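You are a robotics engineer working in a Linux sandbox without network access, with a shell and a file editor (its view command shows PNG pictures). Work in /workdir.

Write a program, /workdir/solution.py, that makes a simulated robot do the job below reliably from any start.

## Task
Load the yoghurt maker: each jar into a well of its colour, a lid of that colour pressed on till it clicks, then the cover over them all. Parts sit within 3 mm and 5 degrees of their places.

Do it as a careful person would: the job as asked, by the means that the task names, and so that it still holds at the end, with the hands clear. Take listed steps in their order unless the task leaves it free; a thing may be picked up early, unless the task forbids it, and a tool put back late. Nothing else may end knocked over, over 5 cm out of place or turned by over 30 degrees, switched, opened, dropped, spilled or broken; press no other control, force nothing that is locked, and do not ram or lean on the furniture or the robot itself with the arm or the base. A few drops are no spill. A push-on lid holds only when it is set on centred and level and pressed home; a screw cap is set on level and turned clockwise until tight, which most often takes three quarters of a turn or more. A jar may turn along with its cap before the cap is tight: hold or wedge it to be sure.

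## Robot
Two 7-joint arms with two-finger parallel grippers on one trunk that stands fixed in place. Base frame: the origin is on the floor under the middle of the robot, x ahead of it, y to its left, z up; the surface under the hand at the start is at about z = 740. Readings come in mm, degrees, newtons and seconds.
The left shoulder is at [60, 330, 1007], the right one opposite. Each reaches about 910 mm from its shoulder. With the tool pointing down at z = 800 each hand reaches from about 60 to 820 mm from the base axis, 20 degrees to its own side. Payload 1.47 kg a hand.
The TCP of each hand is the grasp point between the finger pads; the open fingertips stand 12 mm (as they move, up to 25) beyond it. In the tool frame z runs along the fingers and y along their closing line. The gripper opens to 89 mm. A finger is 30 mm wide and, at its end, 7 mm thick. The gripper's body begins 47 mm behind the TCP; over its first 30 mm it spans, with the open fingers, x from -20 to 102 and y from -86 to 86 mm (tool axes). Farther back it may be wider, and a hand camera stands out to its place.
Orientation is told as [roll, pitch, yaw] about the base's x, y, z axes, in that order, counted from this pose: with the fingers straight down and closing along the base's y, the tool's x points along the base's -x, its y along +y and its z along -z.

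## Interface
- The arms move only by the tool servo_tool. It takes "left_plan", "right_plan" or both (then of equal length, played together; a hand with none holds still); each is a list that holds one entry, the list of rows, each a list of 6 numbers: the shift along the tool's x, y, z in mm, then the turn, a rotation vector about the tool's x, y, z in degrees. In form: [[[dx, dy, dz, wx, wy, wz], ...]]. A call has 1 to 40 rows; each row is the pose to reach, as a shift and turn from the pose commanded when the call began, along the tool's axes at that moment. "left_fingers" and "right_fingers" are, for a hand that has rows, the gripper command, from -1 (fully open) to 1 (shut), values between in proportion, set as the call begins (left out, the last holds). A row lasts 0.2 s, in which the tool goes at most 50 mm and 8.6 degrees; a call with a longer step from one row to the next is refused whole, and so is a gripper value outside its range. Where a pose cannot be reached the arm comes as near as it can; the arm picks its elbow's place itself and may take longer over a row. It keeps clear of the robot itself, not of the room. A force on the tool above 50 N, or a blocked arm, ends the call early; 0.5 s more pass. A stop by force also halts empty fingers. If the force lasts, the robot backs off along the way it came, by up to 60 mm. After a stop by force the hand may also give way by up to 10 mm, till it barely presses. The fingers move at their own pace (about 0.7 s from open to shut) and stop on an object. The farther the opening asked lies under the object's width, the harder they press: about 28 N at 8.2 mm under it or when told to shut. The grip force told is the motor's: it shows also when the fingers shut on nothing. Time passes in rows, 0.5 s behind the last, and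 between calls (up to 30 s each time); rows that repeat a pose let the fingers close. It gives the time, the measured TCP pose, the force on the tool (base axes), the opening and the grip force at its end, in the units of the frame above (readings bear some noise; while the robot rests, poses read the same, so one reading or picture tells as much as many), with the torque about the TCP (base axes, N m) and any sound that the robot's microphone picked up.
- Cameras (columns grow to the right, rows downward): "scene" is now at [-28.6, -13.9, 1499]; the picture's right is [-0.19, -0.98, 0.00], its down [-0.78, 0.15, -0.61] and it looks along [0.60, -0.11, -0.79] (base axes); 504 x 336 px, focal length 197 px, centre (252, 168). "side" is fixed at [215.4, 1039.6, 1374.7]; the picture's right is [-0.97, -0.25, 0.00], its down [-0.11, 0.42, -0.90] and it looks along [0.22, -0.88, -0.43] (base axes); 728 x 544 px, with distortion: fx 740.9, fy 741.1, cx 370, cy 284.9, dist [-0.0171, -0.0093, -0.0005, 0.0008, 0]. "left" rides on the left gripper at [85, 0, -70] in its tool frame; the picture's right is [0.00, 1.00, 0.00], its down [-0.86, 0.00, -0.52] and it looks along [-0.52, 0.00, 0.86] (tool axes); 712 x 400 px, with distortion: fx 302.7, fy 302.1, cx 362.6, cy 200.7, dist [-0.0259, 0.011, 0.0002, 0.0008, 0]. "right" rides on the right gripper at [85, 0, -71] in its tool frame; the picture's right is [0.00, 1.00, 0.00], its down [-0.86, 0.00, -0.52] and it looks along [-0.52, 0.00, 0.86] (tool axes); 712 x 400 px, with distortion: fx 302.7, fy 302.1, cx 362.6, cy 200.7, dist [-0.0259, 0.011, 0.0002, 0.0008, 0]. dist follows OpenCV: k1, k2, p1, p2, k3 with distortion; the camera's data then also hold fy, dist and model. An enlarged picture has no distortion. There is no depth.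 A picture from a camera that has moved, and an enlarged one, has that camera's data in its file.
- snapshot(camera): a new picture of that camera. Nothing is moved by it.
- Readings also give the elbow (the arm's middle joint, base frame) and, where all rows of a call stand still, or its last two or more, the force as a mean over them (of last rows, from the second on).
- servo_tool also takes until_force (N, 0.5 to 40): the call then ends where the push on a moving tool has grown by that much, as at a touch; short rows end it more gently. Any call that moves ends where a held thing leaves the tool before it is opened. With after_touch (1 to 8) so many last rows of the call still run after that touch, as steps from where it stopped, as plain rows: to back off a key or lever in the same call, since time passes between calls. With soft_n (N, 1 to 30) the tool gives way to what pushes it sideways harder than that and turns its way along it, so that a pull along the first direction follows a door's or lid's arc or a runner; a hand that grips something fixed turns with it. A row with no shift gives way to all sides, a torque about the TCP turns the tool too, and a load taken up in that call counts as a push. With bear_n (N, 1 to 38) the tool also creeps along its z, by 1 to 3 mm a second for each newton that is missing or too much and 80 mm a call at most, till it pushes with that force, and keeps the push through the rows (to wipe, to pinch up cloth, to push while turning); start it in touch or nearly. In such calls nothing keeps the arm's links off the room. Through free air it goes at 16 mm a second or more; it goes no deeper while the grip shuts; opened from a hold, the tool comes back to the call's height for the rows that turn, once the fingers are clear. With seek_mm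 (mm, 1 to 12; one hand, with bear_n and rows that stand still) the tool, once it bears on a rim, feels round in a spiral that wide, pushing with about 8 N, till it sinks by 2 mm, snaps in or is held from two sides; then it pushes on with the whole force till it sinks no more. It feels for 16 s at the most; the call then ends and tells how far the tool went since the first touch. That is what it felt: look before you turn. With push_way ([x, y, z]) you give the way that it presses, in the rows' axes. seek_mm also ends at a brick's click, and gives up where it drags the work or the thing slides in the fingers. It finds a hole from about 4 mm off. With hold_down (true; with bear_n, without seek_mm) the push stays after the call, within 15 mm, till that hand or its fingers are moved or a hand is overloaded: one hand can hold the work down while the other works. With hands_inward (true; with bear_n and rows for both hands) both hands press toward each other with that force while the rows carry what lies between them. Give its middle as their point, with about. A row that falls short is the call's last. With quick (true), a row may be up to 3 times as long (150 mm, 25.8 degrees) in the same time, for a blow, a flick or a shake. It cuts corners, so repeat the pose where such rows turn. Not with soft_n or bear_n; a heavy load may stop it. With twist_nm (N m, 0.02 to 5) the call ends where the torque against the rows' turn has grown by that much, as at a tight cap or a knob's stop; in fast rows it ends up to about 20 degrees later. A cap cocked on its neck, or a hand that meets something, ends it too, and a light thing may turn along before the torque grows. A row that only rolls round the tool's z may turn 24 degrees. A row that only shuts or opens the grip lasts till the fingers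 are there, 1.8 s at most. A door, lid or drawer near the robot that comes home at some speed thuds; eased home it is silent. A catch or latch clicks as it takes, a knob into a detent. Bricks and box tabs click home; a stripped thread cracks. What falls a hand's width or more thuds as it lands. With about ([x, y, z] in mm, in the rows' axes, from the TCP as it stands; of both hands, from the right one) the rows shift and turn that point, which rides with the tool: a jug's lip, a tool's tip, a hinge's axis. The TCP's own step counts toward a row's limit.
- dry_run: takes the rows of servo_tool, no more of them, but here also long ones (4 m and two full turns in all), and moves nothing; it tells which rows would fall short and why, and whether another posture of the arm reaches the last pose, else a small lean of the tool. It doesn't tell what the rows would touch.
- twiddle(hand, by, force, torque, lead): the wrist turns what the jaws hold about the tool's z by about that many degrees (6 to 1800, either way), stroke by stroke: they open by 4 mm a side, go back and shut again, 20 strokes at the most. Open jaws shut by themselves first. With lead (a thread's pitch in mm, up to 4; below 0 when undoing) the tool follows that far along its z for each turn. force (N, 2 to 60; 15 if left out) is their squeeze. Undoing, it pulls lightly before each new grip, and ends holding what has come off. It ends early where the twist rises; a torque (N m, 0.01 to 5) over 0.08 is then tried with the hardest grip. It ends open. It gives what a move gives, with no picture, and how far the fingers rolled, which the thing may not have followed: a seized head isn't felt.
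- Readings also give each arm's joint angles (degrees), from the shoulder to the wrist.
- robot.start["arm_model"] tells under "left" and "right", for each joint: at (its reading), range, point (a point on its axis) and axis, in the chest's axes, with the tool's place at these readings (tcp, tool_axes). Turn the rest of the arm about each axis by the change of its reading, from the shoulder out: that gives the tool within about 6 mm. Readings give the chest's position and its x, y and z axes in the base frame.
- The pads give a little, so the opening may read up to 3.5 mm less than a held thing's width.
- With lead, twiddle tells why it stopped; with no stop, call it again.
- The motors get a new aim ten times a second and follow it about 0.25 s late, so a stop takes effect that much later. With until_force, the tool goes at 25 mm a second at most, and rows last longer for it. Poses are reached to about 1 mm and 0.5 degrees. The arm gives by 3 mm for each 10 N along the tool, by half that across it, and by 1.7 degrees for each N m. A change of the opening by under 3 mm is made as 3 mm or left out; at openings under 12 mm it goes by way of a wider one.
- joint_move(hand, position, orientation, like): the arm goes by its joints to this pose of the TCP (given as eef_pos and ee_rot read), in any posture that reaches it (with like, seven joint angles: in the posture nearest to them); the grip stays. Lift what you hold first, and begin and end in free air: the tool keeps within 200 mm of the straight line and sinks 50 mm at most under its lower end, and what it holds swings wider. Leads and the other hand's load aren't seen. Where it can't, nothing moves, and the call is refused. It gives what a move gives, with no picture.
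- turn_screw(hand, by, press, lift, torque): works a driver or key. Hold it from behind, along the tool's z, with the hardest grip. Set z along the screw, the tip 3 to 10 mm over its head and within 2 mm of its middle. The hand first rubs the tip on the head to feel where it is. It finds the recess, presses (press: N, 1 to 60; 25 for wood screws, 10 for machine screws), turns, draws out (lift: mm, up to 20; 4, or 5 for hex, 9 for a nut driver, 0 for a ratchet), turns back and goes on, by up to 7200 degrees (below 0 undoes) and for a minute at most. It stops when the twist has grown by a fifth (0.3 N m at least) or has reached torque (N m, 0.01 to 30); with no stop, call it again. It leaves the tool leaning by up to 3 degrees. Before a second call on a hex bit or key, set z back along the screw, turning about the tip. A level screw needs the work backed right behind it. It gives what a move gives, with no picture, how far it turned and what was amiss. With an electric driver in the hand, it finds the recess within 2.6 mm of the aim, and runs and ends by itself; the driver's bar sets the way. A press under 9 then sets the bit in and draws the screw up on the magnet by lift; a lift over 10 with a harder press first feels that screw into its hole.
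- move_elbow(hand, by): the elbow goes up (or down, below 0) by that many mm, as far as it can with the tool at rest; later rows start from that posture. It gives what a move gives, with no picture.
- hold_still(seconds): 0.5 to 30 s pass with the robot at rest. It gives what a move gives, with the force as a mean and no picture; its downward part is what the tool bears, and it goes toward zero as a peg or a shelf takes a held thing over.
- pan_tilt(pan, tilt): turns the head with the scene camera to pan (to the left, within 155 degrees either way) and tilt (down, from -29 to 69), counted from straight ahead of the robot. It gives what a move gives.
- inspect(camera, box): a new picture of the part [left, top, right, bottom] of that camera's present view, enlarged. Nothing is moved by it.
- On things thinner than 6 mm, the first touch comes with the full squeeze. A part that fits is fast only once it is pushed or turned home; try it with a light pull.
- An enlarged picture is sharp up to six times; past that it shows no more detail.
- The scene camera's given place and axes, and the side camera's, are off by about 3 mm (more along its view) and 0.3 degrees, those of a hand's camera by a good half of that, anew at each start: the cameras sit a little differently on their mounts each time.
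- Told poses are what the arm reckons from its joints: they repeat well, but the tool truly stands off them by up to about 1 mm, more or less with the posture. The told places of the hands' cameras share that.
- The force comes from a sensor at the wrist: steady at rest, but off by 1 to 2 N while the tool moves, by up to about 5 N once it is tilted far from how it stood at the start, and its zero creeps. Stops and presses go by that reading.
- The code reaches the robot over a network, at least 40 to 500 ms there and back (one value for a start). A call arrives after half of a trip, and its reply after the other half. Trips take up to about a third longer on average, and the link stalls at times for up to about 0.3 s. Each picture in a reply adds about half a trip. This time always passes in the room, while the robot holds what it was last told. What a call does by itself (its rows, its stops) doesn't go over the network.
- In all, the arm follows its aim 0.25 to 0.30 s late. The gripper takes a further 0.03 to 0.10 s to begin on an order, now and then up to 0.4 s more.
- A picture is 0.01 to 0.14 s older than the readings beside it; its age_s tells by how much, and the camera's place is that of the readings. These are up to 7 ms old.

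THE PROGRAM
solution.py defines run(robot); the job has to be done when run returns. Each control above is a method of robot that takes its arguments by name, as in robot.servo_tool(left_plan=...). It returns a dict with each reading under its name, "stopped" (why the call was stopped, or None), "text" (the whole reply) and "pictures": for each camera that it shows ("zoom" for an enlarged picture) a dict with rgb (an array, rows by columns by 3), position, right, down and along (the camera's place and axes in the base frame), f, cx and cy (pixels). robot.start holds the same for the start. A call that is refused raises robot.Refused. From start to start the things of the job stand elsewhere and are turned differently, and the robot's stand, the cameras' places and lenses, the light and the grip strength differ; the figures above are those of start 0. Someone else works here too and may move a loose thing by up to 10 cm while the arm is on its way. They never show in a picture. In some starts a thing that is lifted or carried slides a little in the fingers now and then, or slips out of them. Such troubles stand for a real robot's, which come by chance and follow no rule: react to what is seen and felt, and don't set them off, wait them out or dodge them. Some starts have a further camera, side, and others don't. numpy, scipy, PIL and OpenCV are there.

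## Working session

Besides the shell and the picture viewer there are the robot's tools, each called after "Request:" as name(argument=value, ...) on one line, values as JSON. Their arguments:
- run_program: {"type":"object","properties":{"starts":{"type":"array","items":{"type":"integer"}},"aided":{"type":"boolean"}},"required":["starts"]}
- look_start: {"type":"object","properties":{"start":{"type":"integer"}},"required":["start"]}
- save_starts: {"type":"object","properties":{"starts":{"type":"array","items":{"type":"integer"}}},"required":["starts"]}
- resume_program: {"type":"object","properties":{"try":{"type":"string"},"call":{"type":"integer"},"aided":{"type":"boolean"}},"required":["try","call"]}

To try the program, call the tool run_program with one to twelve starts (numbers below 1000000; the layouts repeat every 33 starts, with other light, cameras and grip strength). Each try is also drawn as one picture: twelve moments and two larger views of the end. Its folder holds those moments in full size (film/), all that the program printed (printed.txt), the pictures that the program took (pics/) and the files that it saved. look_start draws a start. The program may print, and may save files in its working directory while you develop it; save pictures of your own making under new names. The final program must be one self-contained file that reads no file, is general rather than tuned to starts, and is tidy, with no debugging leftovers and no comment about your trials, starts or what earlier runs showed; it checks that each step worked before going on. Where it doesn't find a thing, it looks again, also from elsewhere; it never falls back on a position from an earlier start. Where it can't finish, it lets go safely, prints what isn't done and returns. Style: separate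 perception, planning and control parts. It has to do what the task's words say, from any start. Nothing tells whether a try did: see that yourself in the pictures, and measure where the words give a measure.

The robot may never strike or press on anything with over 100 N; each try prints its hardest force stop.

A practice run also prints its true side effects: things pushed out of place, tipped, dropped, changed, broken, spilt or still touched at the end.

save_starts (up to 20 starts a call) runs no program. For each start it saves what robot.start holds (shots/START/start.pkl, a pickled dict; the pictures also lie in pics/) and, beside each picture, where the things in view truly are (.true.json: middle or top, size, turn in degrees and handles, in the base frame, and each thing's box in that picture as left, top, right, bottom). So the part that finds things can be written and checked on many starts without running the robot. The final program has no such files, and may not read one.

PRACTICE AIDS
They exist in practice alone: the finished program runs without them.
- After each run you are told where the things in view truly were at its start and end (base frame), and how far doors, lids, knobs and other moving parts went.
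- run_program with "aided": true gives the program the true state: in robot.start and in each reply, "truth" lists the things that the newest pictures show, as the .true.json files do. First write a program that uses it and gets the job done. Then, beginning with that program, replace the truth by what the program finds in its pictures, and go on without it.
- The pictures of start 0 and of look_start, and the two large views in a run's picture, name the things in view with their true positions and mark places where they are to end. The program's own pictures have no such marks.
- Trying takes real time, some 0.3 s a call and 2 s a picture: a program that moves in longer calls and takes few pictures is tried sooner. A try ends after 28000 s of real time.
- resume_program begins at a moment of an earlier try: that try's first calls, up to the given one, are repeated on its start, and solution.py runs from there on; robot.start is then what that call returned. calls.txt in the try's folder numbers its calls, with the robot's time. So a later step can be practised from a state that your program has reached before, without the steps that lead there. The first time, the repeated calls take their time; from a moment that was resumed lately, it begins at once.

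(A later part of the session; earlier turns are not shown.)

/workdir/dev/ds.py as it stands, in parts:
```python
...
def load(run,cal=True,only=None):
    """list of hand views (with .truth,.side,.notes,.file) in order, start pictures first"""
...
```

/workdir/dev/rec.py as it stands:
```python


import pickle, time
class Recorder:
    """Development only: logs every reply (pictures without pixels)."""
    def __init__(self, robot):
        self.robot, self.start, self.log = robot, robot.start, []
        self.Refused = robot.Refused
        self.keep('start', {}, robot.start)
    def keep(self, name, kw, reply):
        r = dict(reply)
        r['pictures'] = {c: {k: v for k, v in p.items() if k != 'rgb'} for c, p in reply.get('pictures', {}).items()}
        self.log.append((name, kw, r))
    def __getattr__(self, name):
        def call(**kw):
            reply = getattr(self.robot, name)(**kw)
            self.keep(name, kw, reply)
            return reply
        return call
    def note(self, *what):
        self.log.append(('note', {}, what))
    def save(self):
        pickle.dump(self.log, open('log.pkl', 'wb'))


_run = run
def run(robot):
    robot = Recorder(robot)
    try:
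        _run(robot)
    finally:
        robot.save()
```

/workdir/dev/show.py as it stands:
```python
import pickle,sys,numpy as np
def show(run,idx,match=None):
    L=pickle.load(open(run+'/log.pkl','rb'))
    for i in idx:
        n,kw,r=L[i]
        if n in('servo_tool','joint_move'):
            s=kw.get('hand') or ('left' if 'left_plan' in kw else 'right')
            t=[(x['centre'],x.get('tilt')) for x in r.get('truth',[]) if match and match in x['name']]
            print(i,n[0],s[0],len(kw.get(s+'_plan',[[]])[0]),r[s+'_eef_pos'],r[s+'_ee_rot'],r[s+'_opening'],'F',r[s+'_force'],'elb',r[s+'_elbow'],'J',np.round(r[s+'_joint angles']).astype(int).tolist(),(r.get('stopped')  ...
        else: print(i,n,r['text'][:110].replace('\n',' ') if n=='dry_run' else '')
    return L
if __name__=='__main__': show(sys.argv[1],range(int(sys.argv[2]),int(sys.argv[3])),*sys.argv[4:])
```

```bash
cd /workdir; python3 dev/show.py runs/032_start60 283 316 | cut -c1-230; python3 - <<'E'
import pickle
L=pickle.load(open('/workdir/runs/032_start60/log.pkl','rb'))
print([(i,l[0]) for i,l in enumerate(L) if i>300 and l[0]!='dry_run'])
print(L[0][2]['arm_model']['left']['range'])
print([l[2]['text'] for l in L[305:] if l[0]=='dry_run'][0])
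E
```

```text
283 s r 10 [360.2, -419.3, 1080.0] [0.1, -0.1, 179.8] 88.8 F [0.1, -0.5, -0.3] elb [-40.0, -276.9, 1282.0] J [-25, -32, 6, 128, 3, 85, -20]  
284 dry_run every row is in reach
285 dry_run every row is in reach
286 dry_run every row is in reach
287 s l 13 [509.6, 231.7, 807.6] [0.4, 60.3, 126.8] 68.8 F [-0.6, -0.9, -0.8] elb [136.0, 601.9, 1102.8] J [95, -68, -106, 154, 13, -12, -101]  
288 snapshot 
289 s l 4 [509.1, 230.8, 802.8] [-0.2, 59.9, 126.3] 68.8 F [-0.7, -1.0, -0.9] elb [138.9, 601.0, 1100.8] J [96, -68, -107, 153, 13, -13, -101]  
290 s l 12 [509.4, 231.1, 767.1] [-0.2, 59.9, 126.3] 68.8 F [-0.8, -1.1, -1.0] elb [150.9, 606.0, 1070.0] J [99, -74, -113, 151, 10, -15, -105]  
291 s l 4 [509.3, 231.1, 767.2] [-0.2, 59.9, 126.3] 55.2 F [-0.7, -1.0, -0.9] elb [150.9, 606.0, 1070.0] J [99, -74, -113, 151, 10, -15, -105]  
292 snapshot 
293 dry_run every row is in reach
294 s l 6 [509.3, 230.8, 855.1] [-0.2, 59.9, 126.2] 55.2 F [-0.7, -0.9, -1.2] elb [115.0, 588.9, 1143.0] J [91, -61, -98, 156, 14, -8, -94]  
295 s l 18 [529.9, 204.0, 854.0] [-0.5, -26.9, 126.6] 55.2 F [0.5, -0.7, 0.2] elb [272.0, 353.1, 1215.0] J [163, -39, -130, 96, -38, 88, -10]  
296 s l 10 [529.8, 204.1, 826.0] [-0.4, -26.9, 126.6] 55.2 F [0.3, -0.4, 0.3] elb [285.0, 363.1, 1198.0] J [161, -43, -128, 96, -42, 87, -6]  
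297 snapshot 
298 s l 11 [529.0, 204.7, 791.9] [0.3, -26.9, 126.2] 55.2 F [0.6, -0.6, 0.3] elb [297.0, 367.1, 1183.0] J [161, -47, -129, 97, -45, 84, -5]  
299 s l 15 [528.9, 204.2, 784.7] [0.4, -26.9, 126.2] 55.2 F [0.6, -1.1, 0.5] elb [299.9, 367.0, 1179.1] J [162, -48, -129, 97, -45, 84, -5] stopped in row 10 (left hand): the force on the tool changed by as muc 
300 s l 4 [528.9, 204.7, 784.5] [-0.4, -26.9, 126.6] 64.3 F [0.4, -0.5, 0.4] elb [299.0, 367.1, 1179.7] J [162, -48, -129, 97, -46, 83, -4]  
301 s l 18 [507.0, 235.5, 775.4] [-0.9, 59.7, 125.6] 64.0 F [-0.4, -1.1, -1.0] elb [203.1, 560.0, 1130.9] J [115, -58, -139, 141, -76, -27, -20]  
302 s l 4 [507.1, 235.5, 775.5] [-1.0, 59.7, 125.5] 55.2 F [-0.5, -1.2, -1.2] elb [203.1, 560.0, 1130.9] J [115, -58, -139, 141, -76, -27, -20]  
303 snapshot 
304 dry_run every row is in reach
305 s l 6 [507.7, 235.8, 855.4] [0.4, 59.7, 126.7] 55.2 F [-0.5, -0.9, -1.1] elb [170.8, 538.1, 1188.9] J [108, -46, -129, 139, -97, -26, 12]  
306 s l 19 [515.0, 226.5, 855.5] [0.8, 13.5, 126.6] 55.2 F [0.1, -0.6, -0.2] elb [241.1, 329.9, 1242.8] J [176, -28, -167, 99, -174, -45, 130]  
307 s l 4 [514.7, 226.4, 855.2] [0.9, 13.5, 126.5] 55.2 F [0.1, -0.6, -0.2] elb [241.1, 329.9, 1242.8] J [176, -28, -167, 99, -174, -45, 130]  
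308 s l 24 [513.8, 227.4, 855.3] [0.9, 13.5, 126.6] 55.2 F [0.1, -0.6, -0.3] elb [240.1, 331.0, 1244.1] J [176, -27, -167, 99, -174, -45, 130]  
309 s l 12 [513.8, 228.1, 1042.5] [0.5, 13.9, 126.4] 55.2 F [0.0, -0.4, -0.1] elb [210.0, 329.0, 1263.9] J [174, -20, -162, 78, -176, -72, 136]  
310 s l 4 [513.8, 228.1, 1042.2] [0.5, 13.9, 126.4] 55.2 F [0.1, -0.5, -0.2] elb [210.0, 329.0, 1263.9] J [174, -20, -162, 78, -176, -72, 136]  
311 s l 11 [512.4, 229.4, 1070.1] [0.1, 14.2, 125.8] 55.2 F [0.1, -0.7, -0.2] elb [210.0, 329.0, 1263.9] J [174, -21, -162, 73, -176, -77, 136]  
312 dry_run left hand would fall short: row 5, 6, 7, 8, 9, 10, 11, 12 (row 5: joint 1, 5 at its end (1 is at the shoulder)
313 dry_run left hand would fall short: row 5, 6, 7, 8, 9, 10, 11, 12 (row 5: joint 1, 5 at its end (1 is at the shoulder)
314 dry_run left hand would fall short: row 5, 6, 7, 8, 9, 10, 11, 12, 13, 14, 15, 16 (row 5: joint 1, 5 at its end (1 is 
315 dry_run left hand would fall short: row 5, 6, 7, 8, 9, 10, 11, 12 (row 5: joint 1, 5 at its end (1 is at the shoulder)
[(301, 'servo_tool'), (302, 'servo_tool'), (303, 'snapshot'), (305, 'servo_tool'), (306, 'servo_tool'), (307, 'servo_tool'), (308, 'servo_tool'), (309, 'servo_tool'), (310, 'servo_tool'), (311, 'servo_tool'), (345, 'servo_tool'), (376, 'servo_tool'), (401, 'servo_tool'), (426, 'servo_tool'), (451, 'servo_tool'), (473, 'servo_tool'), (495, 'servo_tool'), (496, 'servo_tool'), (497, 'servo_tool'), (498, 'servo_tool'), (499, 'servo_tool'), (500, 'servo_tool'), (501, 'servo_tool'), (502, 'servo_tool'), (503, 'servo_tool'), (504, 'servo_tool'), (505, 'servo_tool'), (506, 'servo_tool'), (507, 'servo_tool'), (508, 'servo_tool'), (509, 'servo_tool')]
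[[-175.0, 175.0], [-116.0, 118.0], [-175.0, 175.0], [-3.0, 181.0], [-175.0, 175.0], [-95.0, 178.0], [-175.0, 175.0]]
left hand would fall short: row 5, 6, 7, 8, 9, 10, 11, 12 (row 5: joint 1, 5 at its end (1 is at the shoulder); short by 50.0 mm and 11.0 degrees; another posture of the arm reaches the last pose)
```

```bash
cd /workdir && cat /tmp/bash_jobs.1000/34634fac8bba/stdout | tail -30; cat /tmp/bash_jobs.1000/34634fac8bba/stderr | tail; ls; wc -l src/*; cat dev/build.sh; cat dev/exp_flip.py
```

```text
1893 solution.py
66:19  0:20  133:32 ['STUCK []']  134:20  135:27  70:39  38:21  137:21  72:26  900147:27  139:12  41:21  140:25  75:30  76:25  43:23  77:20  45:12  144:10  46:22s  47:22  81:22  83:24  84:22  85:36  86:23s  87:24s  88:20 ['STUCK []']  56:21  57:21  58:41  59:27  93:22  61:21  62:20  
132:23  67:30  68:23  69:26  4:35  136:39  71:19  5:21  138:32  40:10  73:18s  74:31  42:37  141:34  142:25  44:19  143:21  78:13  79:24s  80:23  48:22  82:26  51:13  52:21  53:19s  54:23s  70146:25s ['STUCK []']  55:18  89:22  90:18  91:42  92:33  60:34  94:21  __pycache__
dev
pics
runs
shots
solution.py
src
start0
  307 src/0_model.py
  344 src/1a_view.py
  226 src/1b_find.py
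   58 src/1c_room.py
  409 src/2_planning.py
  166 src/3a_arm.py
  383 src/3b_job.py
 1893 total
cd /workdir; cat src/0*.py src/1*.py src/2*.py src/3*.py > solution.py; [ "$1" = final ] || cat dev/rec.py >> solution.py; python3 -m py_compile solution.py && wc -l solution.py


# ---- development experiment: turn a lid upside down first ----
_fill, _turn, _hollow, _check = Job.fill, Job.turn_over, shows_hollow, Job.check_grip
STATE = {"turns": 0}
class Done(BaseException): pass
def fill(self, kind):
    global shows_hollow
    if kind == "lid" and "lid" not in STATE:
        lids = [p for p in self.world.loose if p.kind == "lid" and (p.colour == "blue" or p.base[1] < -250)]
        STATE["lid"] = lids[int(self.world.maker.base[0] + self.world.maker.base[1]) % len(lids)]
        STATE["lid"].upturned = True
        shows_hollow = lambda view, part: part.upturned
    _fill(self, kind)
def turn_over(self, arm, on_edge):
    global shows_hollow
    lid = arm.grip.part
    print("turn", arm.side, lid, on_edge.spot.round(), round(on_edge.heading), "call", len(arm.robot.log))
    STATE["log"] = True
    _turn(self, arm, on_edge)
    STATE["log"] = False
    STATE["turns"] += 1
    shows_hollow = _hollow
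    for p in self.world.loose:
        p.setbacks = 0 if p is lid else 20
def check_grip(self, arm):
    before = arm.grip.offset.copy(), arm.grip.tilt
    view = _check(self, arm)
    return view
_press = Job.press_home
def press_home(self, arm, lid):
    _press(self, arm, lid)
    if STATE["turns"] >= 2 and lid is STATE.get("last", lid):
        print("seated", lid); raise Done
_turn2 = turn_over
def turn_over2(self, arm, on_edge):
    STATE["last"] = arm.grip.part
    _turn2(self, arm, on_edge)
Job.fill, Job.turn_over, Job.check_grip, Job.press_home = fill, turn_over2, check_grip, press_home
_run2 = run
def run(robot):
    try: _run2(robot)
    except Done: pass
_turn3 = Job.turn_over
def turn_over3(self, arm, on_edge):
    if not STATE["turns"]: on_edge.lean = 93.0
    _turn3(self, arm, on_edge)
Job.turn_over = turn_over3
```

```bash
cd /workdir && cat src/3a_arm.py
```

```text
# ======================================================================================
# Control: moving the arms, and checking each step
# ======================================================================================

BRISK, GENTLE, CAREFUL, CREEP = (40.0, 7.5), (24.0, 5.5), (4.0, 2.0), (1.2, 1.0)   # mm, degrees a row
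MAX_ROWS, MAX_TURN = 40, 120.0       # of one call
SETTLING_ROWS = 2
SHUT = 0.0
HOME_POSTURE = [0.0, -30.0, 0.0, 130.0, 0.0, 85.0, 0.0]    # elbow up, every joint far from its ends
WOUND_AT_REST, WOUND_AT_WORK = 30.0, 60.0    # turns of the shoulder at which an arm is unwound


class Setback(Exception):
    """A step did not go as planned; the table has to be looked over again."""


class OutOfReach(Setback):
    """The arm does not get to the pose that it is sent to."""


class Arm:
    """One arm and its camera. Rows count from the commanded pose, so that is tracked (`aim`)."""

    def __init__(self, robot, side):
        self.robot, self.side = robot, side
        self.grip = self.source = None           # what it holds, and where it took that
        self.clicked = False
        self.reach = Reach(robot.start["arm_model"][side], np.array(robot.start["chest position"]))
        self.read(robot.start)
        self.camera = Camera(robot.start["pictures"][side], self.position, self.axes)
        self.aim = self.position, self.axes
        outward = 1 if side == "left" else -1
        self.heading = self.reach.direction(self.position) + outward * self.joints[6]
        self.rest = np.array([*(self.reach.shoulder + (300, 90 * outward, 70)), 0, 0])

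    def call(self, control, **arguments):
        try:
            reply = getattr(self.robot, control)(**arguments)
        except self.robot.Refused as refusal:
            raise Setback(f"the robot refused a call: {refusal}") from refusal
        self.clicked |= bool(re.search(r"heard.*(snap|click)", reply["text"]))
        return reply

    def read(self, reply):
        self.position = np.array(reply[f"{self.side}_eef_pos"], float)
        self.angles, self.joints = reply[f"{self.side}_ee_rot"], reply[f"{self.side}_joint angles"]
        self.axes = Rotation.from_euler("xyz", self.angles, degrees=True).as_matrix() @ np.diag([-1.0, 1.0, -1.0])
        self.force = np.array(reply[f"{self.side}_force"], float)
        self.opening = reply[f"{self.side}_opening"]

    @property
    def pose(self):
        """The commanded pose; its heading counts on past a half turn, as the wrist does."""
        position, (x, y, z) = self.aim[0], self.aim[1].T
        turned = wrapped(np.degrees(np.arctan2(y[0], -y[1])) - self.heading)
        return np.array([*position, self.heading + turned, np.degrees(np.arctan2(x[2], -z[2]))])

    @property
    def shoulder_turn(self):
        """How far the shoulder has drifted from the home posture."""
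        return abs(self.joints[0] - HOME_POSTURE[0])

    def unwind(self):
        """Take up the home posture at the present pose, if the robot finds a way to it."""
        with contextlib.suppress(Setback):
            self.read(self.call("joint_move", hand=self.side, position=self.position.tolist(),
                                orientation=list(self.angles), like=HOME_POSTURE))
            self.aim = self.position, self.axes

    def picture(self):
        return self.call("snapshot", camera=self.side)["pictures"][self.side]

    def look(self):
        """A view from here, with the arm at rest and free. Later moves count from its pose."""
        view = View(self.picture(), self.camera, self.opening)
        self.aim = view.tool_position, view.tool_axes
        return view

    def plan(self, poses):
        """The poses as the argument of a servo call."""
        position, axes = self.aim
        turns = Rotation.from_matrix(axes.T @ attitude(poses[:, 3], poses[:, 4])).as_rotvec(degrees=True)
        return {f"{self.side}_plan": [np.hstack([(poses[:, :3] - position) @ axes, turns]).tolist()]}

    def can_follow(self, poses):
        legs = zip([self.pose, *poses], poses)
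        rows = np.vstack([np.linspace(start, end, 5)[1:] for start, end in legs])
        return "short" not in self.call("dry_run", **self.plan(rows))["text"]

    def calls(self, poses, pace):
        """The way through these poses, cut into rows and those into calls."""
        last, rows = self.pose, []
        for pose in poses:
            steps = max(np.linalg.norm(pose[:3] - last[:3]) / pace[0],
                        np.linalg.norm(pose[3:] - last[3:]) / pace[1])
            if steps > 0.02 or not rows:
                rows += [*np.linspace(last, pose, int(steps) + 2)[1:], *[pose] * SETTLING_ROWS]
            last = pose
        start, call = self.pose, []
        for row in rows:
            if len(call) == MAX_ROWS or abs(row[3] - start[3]) > MAX_TURN:
                yield np.array(call)
                start, call = call[-1], []
            call.append(row)
        yield np.array(call)

    def send(self, poses, opening=None, **options):
        """One servo call; returns why it was stopped, or None."""
        if opening is not None:
            options[f"{self.side}_fingers"] = float(np.clip(1 - 2 * opening / FULL_OPENING, -1, 1))
        reply = self.call("servo_tool", **self.plan(poses), **options)
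        self.read(reply)
        self.heading = poses[-1, 3]
        self.aim = (self.position, self.axes) if reply["stopped"] else (poses[-1, :3], attitude(*poses[-1, 3:]))
        if self.grip and self.opening < self.grip.width - 8:
            part, self.grip = self.grip.part, None
            self.stand_still(self.opening + RELEASE_GAP)      # they may have caught it again by its wall
            raise Setback(f"the {part} slipped out of the fingers")
        return reply["stopped"]

    def stand_still(self, opening=None):
        self.send(np.array([self.pose] * 4), opening)

    def let_go(self):
        """Open the fingers just clear of what they hold."""
        grip, self.grip = self.grip, None
        self.stand_still(grip.width + RELEASE_GAP)

    def lags(self):
        angle = Rotation.from_matrix(self.axes.T @ self.aim[1]).magnitude()
        return np.linalg.norm(self.position - self.aim[0]) > 4 or np.degrees(angle) > 2

    def follow(self, poses, pace, opening=None):
        for call in self.calls(poses, pace):
            stopped = self.send(call, opening)
            if stopped:
                raise Setback(f"the {self.side} arm was stopped: {stopped}")

    def move(self, poses, pace, opening=None):
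        """Go through the poses, in free air, and make up for what a long way leaves off."""
        self.follow(poses, pace, opening)
        if self.lags():
            self.stand_still()
            self.aim = self.position, self.axes
            self.follow(poses[-1:], CAREFUL)
        if self.lags():
            self.aim = self.position, self.axes
            raise OutOfReach(f"the {self.side} arm fell short of its goal")

    def rise(self, by, pace=CAREFUL, opening=None):
        self.move([raised(self.pose, by)], pace, opening)

    def feel(self, pose, pace, force):
        """Go toward the pose till something pushes back with that force; returns whether it did."""
        return any(self.send(call, until_force=force) for call in self.calls([pose], pace))

    def press(self, most, deepest):
        """From a touch, push down harder and harder till it clicks, then ease off again."""
        start = self.pose
        while not self.clicked and self.force[2] < most and start[2] - self.pose[2] < deepest:
            give = np.clip(0.5 * self.force[:2], -3, 3)       # the arm bends sideways under load
            if self.send(np.linspace(self.pose, self.pose + (*give, -3.5, 0, 0), 5)[1:]):
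                break
        self.send(np.linspace(self.pose, start, 7)[1:])
```

```bash
cd /workdir && cat src/2_planning.py
```

```text
# ======================================================================================
# Planning: which part next, with which hand, held how, and along which way
# A pose is [x, y, z, heading, tilt] of the TCP, see attitude().
# ======================================================================================

TILTS = np.arange(-15.0, 56.0, 5.0)            # for taking upright parts
TURNS = np.arange(-110.0, 111.0, 5.0)          # headings, counted from the arm's own direction
HAND_TILTS = np.arange(-35.0, 66.0, 5.0)       # all that keep the hand's body off the table
LYING_WAYS = np.arange(0.0, 360.0, 15.0)       # that a lying jar's mouth may face
LYING_HOLDS = [(0, 90, 0), (180, -90, 0), (90, 0, 1), (-90, 0, -1)]   # heading from that way, lean, by_ends
SWING_TILTS = (55.0, 60.0)                     # from which the hand can swing a quarter turn over a lid
ON_EDGE = 87.0                                 # a lid on its edge is steadiest leaning to its heavy, closed side
WRIST_TURN = 140.0                             # as far as the wrist turns either way
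MAX_TILT = {"jar": 55.0, "lid": 40.0, "cover": 45.0}
MAX_SEATING_TILT = {"jar": 30.0, "lid": 35.0, "cover": 45.0}
LIFT = {"jar": 85.0, "lid": 45.0, "cover": 120.0}   # rise over a spot that must be in reach
NO_WAY = 1000.0
STAGING_COST, EASY_SWING = 9.0, 34.0
WRIST_R = 50.0
MOVED_BY = 100.0                               # how far someone may have moved a thing unseen


class Reach:
    """An arm's reach, from the lengths in the robot's own arm model."""

    def __init__(self, model, chest):
        points = np.array(model["point"])
        self.shoulder = points[0] + chest
        self.upper_arm, self.forearm = np.linalg.norm(points[[3, 4]] - points[[0, 3]], axis=1)
        to_tcp = np.array(model["tcp"]) - points[4]
        self.tool = abs(to_tcp @ model["axis"][6])
        self.offset = np.sqrt(to_tcp @ to_tcp - self.tool ** 2)
        self.barred = []             # poses that turned out not to do, with their spread in heading and tilt

    def wrist(self, tcp, axes):
        z = axes[..., 2]
        out = tcp - self.tool * z - self.shoulder
        across = out - (out * z).sum(-1, keepdims=True) * z
        return self.shoulder + out - self.offset * unit(across)

    def spare(self, tcp, axes):
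        """How much farther the arm could stretch."""
        return self.upper_arm + self.forearm - np.linalg.norm(self.wrist(tcp, axes) - self.shoulder, axis=-1)

    def bend(self, tcp, axes):
        """The sines of the wrist's bend downward and sideways, added, with the elbow up.
        Well below 0 the wrist has to spin round, and runs into its ends."""
        out = self.wrist(tcp, axes) - self.shoulder
        span, ahead = np.linalg.norm(out, axis=-1, keepdims=True), unit(out * (1, 1, 0))
        cosine = (self.forearm ** 2 + span ** 2 - self.upper_arm ** 2) / (2 * self.forearm * span)
        slope = np.arcsin(out[..., 2:] / span) - np.arccos(np.clip(cosine, -1, 1))
        under, aside = np.sin(slope) * ahead - np.cos(slope) * UP, np.cross(UP, ahead)
        return (axes[..., 2] * under).sum(axis=-1) + abs((axes[..., 2] * aside).sum(axis=-1))

    def direction(self, point):
        return bearing(point[:3] - self.shoulder)

    def bar(self, pose, touched=False):
        """Rule out a pose and those like it; more of them if the hand touched something there."""
        self.barred.append((pose, (28, 12) if touched else (13, 3)))

    def allows(self, poses):
        allowed = np.ones(len(poses), bool)
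        for pose, spread in self.barred:
            allowed &= (flat_distance(poses, pose) > 15) | (abs(poses[:, 3:] - pose[3:]) > spread).any(axis=1)
        return allowed


def box_points(low, high, spacing):
    """Points on a box's faces."""
    axes = [np.linspace(a, b, int(np.ceil((b - a) / spacing)) + 1) for a, b in zip(low, high)]
    grid = np.stack(np.meshgrid(*axes), axis=-1).reshape(-1, 3)
    return grid[(np.isclose(grid, low) | np.isclose(grid, high)).any(axis=1)]


@functools.lru_cache(maxsize=None)
def hand_points(opening, spacing):
    """Points on the hand's surface, in the tool frame."""
    boxes = [*finger_boxes(opening),
             ((-20, -45, -77), (20, 45, -47)), ((-30, -opening / 2 - 30, -92), (30, opening / 2 + 30, -77)),
             ((-38, -52, -150), (38, 52, -92)), ((-56, -17, -125), (-30, 17, -77)),
             ((-38, -38, -285), (38, 38, -150))]
    points = [box_points(low, high, spacing if i < 4 else max(spacing, 7 if i < 11 else 13))
              for i, (low, high) in enumerate(boxes)]
    camera = box_points((-14, -14, -14), (14, 14, 14), 7)
    points.append(Rotation.from_euler("y", -31, degrees=True).apply(camera) + (91.5, 0, -82))
    points.append(np.linspace((88, 0, -80), (38, 0, -111), 6))
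    return np.vstack(points)


def upright_grip(part, tilt):
    """The grip on an upright part at that tilt: as deep as what lies under the fingers allows."""
    sin, cos = np.sin(np.radians(tilt)), np.cos(np.radians(tilt))
    along = float(np.clip(-tilt / 4.5, -8, 8))      # the part's axis crosses the fingertips here
    corner = (FINGER_HALF_WIDTH - FINGER_CORNER_R) * abs(sin) + along * sin + FINGER_CORNER_R * (1 - cos)
    height = {"jar": 29.0, "lid": 2.2 + corner, "cover": COVER_H + 3.0 + corner}[part.kind]
    return Grip(part, np.array([along - height * sin, 0, fingertip(GRIP_WIDTH[part.kind]) + height * cos]), tilt)


def middle_grip(jar, tilt, by_ends):
    """A grip on the jar's middle, for taking it while it lies."""
    grip = Grip(jar, np.zeros(3), tilt, by_ends)
    grip.offset = np.array([0, 0, fingertip(grip.width) - 9]) - JAR_H / 2 * grip.axes[:, 2]
    return grip


def pressing_pose(point, heading, tilt):
    """The pose in which the lowest part of the shut fingertips touches that point."""
    lower_side = -np.sign(tilt) if abs(tilt) > 2 else 0
    corner = (lower_side * (FINGER_HALF_WIDTH - FINGER_CORNER_R), 0, fingertip(0) - FINGER_CORNER_R)
    return np.array([*(point + FINGER_CORNER_R * UP - attitude(heading, tilt) @ corner), heading, tilt])


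def raised(pose, by):
    return pose + [0, 0, by, 0, 0]


def column_gaps(points, columns):
    """Distance of each point (rows) from each column (last axis); below 0 inside it."""
    out = np.hypot(points[..., 0, None] - columns[:, 0], points[..., 1, None] - columns[:, 1])
    out -= columns[:, 2]
    over = points[..., 2, None] - columns[:, 4]
    return np.where((out > 0) & (over > 0), np.hypot(out, over), np.maximum(out, over))


def penalty(value, least, ample, weight):
    """0 where the value is ample, `weight` where it is the least allowed, NO_WAY under that."""
    return np.where(value < least, NO_WAY, weight * np.clip((ample - value) / (ample - least), 0, 1) ** 2)


def cheapest(costs):
    return np.unravel_index(costs.argmin(), costs.shape)


class Stances:
    """The ways (grips by headings) for one hand to hold a part on one spot, with their costs.

    `fixed` columns are always in the way; `others` only when costs() is told so.
    """

    def __init__(self, reach, room, grips, spot, headings, fixed, others=(), lean=0.0, seating=False):
        kind, turns = grips[0].part.kind, wrapped(np.array(headings) - reach.direction(spot))
        self.headings = reach.direction(spot) + turns
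        others = np.reshape(others, (-1, 5))
        columns = np.vstack([others, fixed])
        gaps = np.full((len(grips), len(turns), len(columns)), 15.0)
        self.own = np.full(gaps.shape[:2], NO_WAY)
        opening = grips[0].width + (RELEASE_GAP if seating else APPROACH_GAP[kind])
        for i, grip in enumerate(grips):
            poses, tilt = grip.pose(spot, self.headings, lean), grip.tilt - lean
            axes, tcp = attitude(self.headings, tilt), poses[:, :3]
            spare = np.minimum(reach.spare(tcp, axes), reach.spare(tcp + LIFT[kind] * UP, axes) + 4)
            ok = np.flatnonzero((spare > 0) & (abs(turns) <= WRIST_TURN) & reach.allows(poses))
            if not len(ok) or not HAND_TILTS[0] <= tilt <= (MAX_SEATING_TILT[kind] if seating else HAND_TILTS[-1]):
                continue
            axes, tcp = axes[ok], tcp[ok]
            wrist = reach.wrist(tcp, axes)
            coarse = hand_points(opening, 12) @ axes.transpose(0, 2, 1) + tcp[:, None]
            space = np.minimum(room.clearance(coarse).min(axis=1), room.clearance(wrist) - WRIST_R)
            self.own[i, ok] = (penalty(spare[ok], 10, 40, 4) + penalty(space, 5, 25, 12)
                               + penalty(reach.bend(tcp, axes), -0.25, 0.15, 6)
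                               + (tilt / (25 if tilt > 0 else 10)) ** 2 + (turns[ok] / 80) ** 2)
            local = hand_points(opening, 4)
            height = tcp[0, 2] + local @ axes[0, 2]
            points = local @ axes.transpose(0, 2, 1) + tcp[:, None]
            for k, column in enumerate(columns):
                low = height < column[4] + 15
                extent = flat_distance(points[0, low], spot).max() if low.any() else -1e3
                gap = column_gaps(wrist, column[None])[:, 0] - WRIST_R
                if flat_distance(column, spot) < extent + column[2] + 15:
                    gap = np.minimum(gap, column_gaps(points[:, low], column[None]).min(axis=(1, 2)))
                gaps[i, ok, k] = np.minimum(gap, 15)
        self.gaps = gaps[..., :len(others)]
        self.fixed_gap = gaps[..., len(others):].min(axis=-1)

    def costs(self, present=()):
        gap = self.fixed_gap
        if np.any(present):
            gap = np.minimum(gap, self.gaps[..., present].min(axis=-1))
        return self.own + penalty(gap, 2.5, 10, 8)

    def heading(self, grip_index, present=()):
        return self.headings[self.costs(present)[grip_index].argmin()]


@dataclass
class Placing:
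    """Where a held part rests, and how: the arguments of Grip.pose()."""
    spot: np.ndarray
    heading: float
    lean: float = 0.0

    def pose(self, grip, height=0.0):
        return raised(grip.pose(self.spot, self.heading, self.lean), height)

    def up(self, grip):
        """The way from the part's underside to its top."""
        return attitude(*self.pose(grip)[3:]) @ grip.axes[:, 2]

    def following(self, grip):
        """This placing, moved to where the part is now known to be."""
        turned = wrapped(bearing(grip.part.up) - bearing(self.up(grip))) if grip.part.lying else 0
        return Placing(grip.part.spot, self.heading + turned, self.lean)


@dataclass
class Transfer:
    """One hand takes a part and sets it into `seat` or, with none, down to be taken anew."""
    side: str
    grip: Grip
    source: Placing
    target: Placing
    seat: Seat = None


class Planner:
    def __init__(self, reaches):
        self.reaches = reaches

    def upright_stances(self, world, part, spot, fixed, others=(), seating=False):
        grips = [upright_grip(part, tilt) for tilt in TILTS[TILTS <= MAX_TILT[part.kind]]]
        return [Stances(reach, world.room, grips, spot, reach.direction(spot) + TURNS, fixed, others,
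                        seating=seating) for reach in self.reaches.values()]

    def next_transfer(self, world, kind):
        """The next step toward seating all parts of that kind, or None."""
        wanted = {seat.colour for seat in world.maker.vacant(kind)}
        parts = [part for part in world.loose if part.kind == kind and part.colour in wanted]
        for part in parts:
            transfer = part.lying and self.righting(world, part) or part.upturned and self.turning_over(world, part)
            if transfer:
                return transfer
        ready = [part for part in parts if not part.lying and not part.upturned]
        return self.seating(world, ready, world.maker.vacant(kind))

    def seating(self, world, parts, seats):
        """The first step of the cheapest order in which to seat these parts, or None.

        Parts still lying about and parts already seated both hem the hand in, so the order
        matters; all orders are searched.
        """
        places = [world.maker.part_in(seat) for seat in seats]
        fixed = world.columns(without=parts)
        others = [p.columns()[0] for p in parts + places]
        table = [self.upright_stances(world, p, p.spot, fixed, others, p in places) for p in parts + places]
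        count = len(parts)

        @functools.lru_cache(maxsize=None)
        def by_tilt(index, present):
            return np.array([stances.costs(np.array(present)).min(axis=1) for stances in table[index]])

        def options(present):
            for i in np.flatnonzero(present[:count]):
                lifted = present[:i] + (False,) + present[i + 1:]
                staying = list(itertools.compress(parts, lifted))
                for j, place in enumerate(places, count):
                    blocked = any(flat_distance(p.base, place.base) < JAR_R for p in staying)
                    if not present[j] and not blocked and place.colour == parts[i].colour:
                        pick, put = by_tilt(i, lifted), by_tilt(j, lifted)
                        crowding = 0.1 * sum(present[:count])
                        staged = pick.min() + put.min() + crowding + STAGING_COST * (1 + 3 * parts[i].times_staged)
                        rest = remaining(lifted[:j] + (True,) + lifted[j + 1:])
                        late = 2.0 * parts[i].setbacks * sum(lifted[:count])
                        for cost, direct in (((pick + put).min(), True), (staged, False)):
                            yield cost + rest + late, cost, i, j, lifted, direct

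        @functools.lru_cache(maxsize=None)
        def remaining(present):
            return min((option[0] for option in options(present)), default=0.0)

        for _, cost, i, j, lifted, direct in sorted(options((True,) * count + (False,) * len(seats))):
            if cost >= NO_WAY:
                continue
            pick, put, mask = by_tilt(i, lifted), by_tilt(j, lifted), np.array(lifted)
            if direct:
                hand, t = cheapest(pick + put)
                target, seat = Placing(places[j - count].base, table[j][hand].heading(t, mask)), seats[j - count]
            else:
                hand, t, target = self.staging(world, parts[i], pick, lambda _, there: (there + put).min())
                seat = None
            if target:
                source = Placing(parts[i].spot, table[i][hand].heading(t, mask))
                return Transfer(SIDES[hand], upright_grip(parts[i], TILTS[t]), source, target, seat)
        return None

    def staging(self, world, part, pick, onward):
        """Hand, tilt and placing that take a part to a spot from which it is easier to go on.

        `pick` holds the costs of taking it, by hand and tilt; onward(spot, such costs there) is
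        the cost of what follows.
        """
        best_cost, best = NO_WAY, (None, None, None)
        for spot in self.free_spots(world, part):
            stances = self.upright_stances(world, part, spot, world.columns(without=[part]))
            there = np.array([each.costs().min(axis=1) for each in stances])
            cost = (pick + there).min() + onward(spot, there)
            if cost < best_cost:
                hand, t = cheapest(pick + there)
                best_cost, best = cost, (hand, t, Placing(spot, stances[hand].heading(t)))
        return best

    def righting(self, world, jar):
        """A transfer that stands a toppled jar up, or else lays it so that the next one can."""
        fixed, spots = world.columns(without=[jar]), self.free_spots(world, jar)
        ways, onward = [], NO_WAY        # the cost of standing it up, by spot and by the way that it lies
        for (side, reach), (turn, lean, by_ends) in itertools.product(self.reaches.items(), LYING_HOLDS):
            grips = [middle_grip(jar, tilt + lean, by_ends) for tilt in HAND_TILTS]
            pick = Stances(reach, world.room, grips, jar.spot, [bearing(jar.up) + turn], fixed, lean=lean)
            if by_ends and pick.costs().min() >= NO_WAY:
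                continue
            source, costs = Placing(jar.spot, pick.headings[0], lean), {}
            for put_lean in (0,) if by_ends else (0, lean):
                put = [Stances(reach, world.room, grips, spot, LYING_WAYS + turn, fixed, lean=put_lean)
                       for spot in spots]
                costs[put_lean] = np.reshape([each.costs() for each in put], (-1, len(grips), len(LYING_WAYS)))
                ways.append((side, grips, source, put, put_lean, costs[put_lean] + pick.costs()))
            if not by_ends:
                standing_up = costs[0].min(axis=(0, 2), initial=NO_WAY)[:, None]
                onward = np.minimum(onward, (costs[lean] + standing_up).min(axis=1, keepdims=True))
        best_cost, best = NO_WAY, None
        for side, grips, source, put, put_lean, costs in ways:
            if put_lean or grips[0].by_ends:
                costs = costs + onward + STAGING_COST * (1 + 3 * jar.times_staged + grips[0].by_ends ** 2)
            if costs.min(initial=NO_WAY) < best_cost:
                spot, grip, way = cheapest(costs)
                target = Placing(spots[spot], put[spot].headings[way], put_lean)
                best_cost, best = costs.min(), Transfer(side, grips[grip], source, target)
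        return best

    def turning_over(self, world, lid):
        """A transfer that stands an upturned lid on its edge, or takes it where that is easier."""
        cost, on_the_spot = self.swing(world, lid, lid.spot) if world.on_table(lid.spot) else (NO_WAY, None)
        if cost < EASY_SWING * (1 + lid.times_staged):
            return on_the_spot
        stances = self.upright_stances(world, lid, lid.spot, world.columns(without=[lid]))
        pick = np.array([each.costs().min(axis=1) for each in stances])
        hand, t, target = self.staging(world, lid, pick, lambda spot, _: self.swing(world, lid, spot)[0])
        if not target:
            return on_the_spot
        return Transfer(SIDES[hand], upright_grip(lid, TILTS[t]), Placing(lid.spot, stances[hand].heading(t)), target)

    def swing(self, world, lid, spot):
        """The cost of turning a lid over on that spot in two quarter turns, and the first of them."""
        fixed, best_cost, best = world.columns(without=[lid]), NO_WAY, None
        near_edge = 30 * (1 - ramp(world.inset(spot), 0, 2 * LID_R)) ** 2       # it may topple
        first, second = ([upright_grip(lid, tilt - back) for tilt in SWING_TILTS] for back in (0, 90))
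        for side, reach in self.reaches.items():
            headings = reach.direction(spot) + TURNS
            costs = near_edge + sum(Stances(reach, world.room, grips, spot, headings, fixed, lean=lean).costs()
                                    for grips, lean in ((first, 0), (first, 90), (second, -90), (second, 0)))
            if costs.min() < best_cost:
                grip, way = cheapest(costs)
                flat, on_edge = (Placing(spot, headings[way], lean) for lean in (0, ON_EDGE))
                best_cost, best = costs.min(), Transfer(side, first[grip], flat, on_edge)
        return best_cost, best

    def resting_places(self, world, side, grip, lean):
        """Placings on the table for a part that is already held, the handiest first."""
        reach, fixed, found = self.reaches[side], world.columns(without=[grip.part]), []
        for spot in self.free_spots(world, grip.part):
            stances = Stances(reach, world.room, [grip], spot, reach.direction(spot) + TURNS, fixed, lean=lean)
            if stances.costs().min() < NO_WAY:
                found.append((stances.costs().min(), Placing(spot, stances.heading(0), lean)))
        return [placing for _, placing in sorted(found, key=lambda each: each[0])]

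    def free_spots(self, world, part, most=10):
        """Roomy spots among those where parts have stood, the handiest for both arms first."""
        known = np.array(world.known_table)[:, :2]
        grid = np.mgrid[known[:, 0].min():known[:, 0].max():10, known[:, 1].min():known[:, 1].max():10]
        spots = np.column_stack([*grid.reshape(2, -1), np.full(grid[0].size, world.table_z)])
        spots = spots[world.inset(spots) > 0]
        space = column_gaps(spots, world.columns(without=[part])).min(axis=1) - part.columns()[0][2]
        far = np.max([flat_distance(spots, reach.shoulder) for reach in self.reaches.values()], axis=0)
        merit = np.minimum(space, 45) - 0.3 * np.maximum(far - 620, 0) - 0.02 * flat_distance(spots, part.base)
        chosen = []
        for index in np.argsort(-merit):
            if space[index] > 14 and all(flat_distance(spots[index], s) > 35 for s in chosen):
                chosen.append(spots[index])
                if len(chosen) == most:
                    break
        return chosen

    def routes(self, world, side, start, goal, opening, grip=None):
        """Ways from start to goal that lead over everything: up, across and down; the safest first."""
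        reach, points = self.reaches[side], hand_points(round(opening), 12)
        if grip:
            rim = RADIUS[grip.part.kind] * level(np.arange(0, 360, 10.0))
            rims = np.vstack([rim, rim + HEIGHT[grip.part.kind] * UP])
            points = np.vstack([points, grip.offset + rims @ grip.axes.T])
        columns = world.columns(without=[grip.part] if grip else [])
        for margin, pulled_in in ((MOVED_BY, 0), (0, 0), (0, 80)):
            for height in np.arange(min(start[2], goal[2]), world.table_z + 360, 8.0):
                first, last = raised(start, max(height - start[2], 0)), raised(goal, max(height - goal[2], 0))
                middle = (first + last) / 2
                middle[:3] -= pulled_in * level(reach.direction(middle))
                poses = np.vstack([np.linspace(first, middle, 14), np.linspace(middle, last, 14)])
                tcp, axes = poses[:, :3], attitude(poses[:, 3], poses[:, 4])
                cloud, spare = points @ axes.transpose(0, 2, 1) + tcp[:, None], reach.spare(tcp, axes)
                over = min(column_gaps(cloud, columns + (0, 0, margin, 0, 0)).min(),
                           cloud[..., 2].min() - world.table_z)
                space = np.minimum(world.room.clearance(cloud).min(axis=1),
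                                   world.room.clearance(reach.wrist(tcp, axes)) - WRIST_R)
                # Only near an end that is hemmed in itself may the hand pass close by the room.
                needed = np.min([space[end] + 0.2 * np.linalg.norm(poses - poses[end], axis=1) for end in (0, -1)], 0)
                if over > 16 and spare.min() > min(8, spare[0] - 1) and (space > np.clip(needed - 2, 3, 20)).all():
                    yield [first, middle, last, goal] if pulled_in else [first, last, goal]
                    break
```

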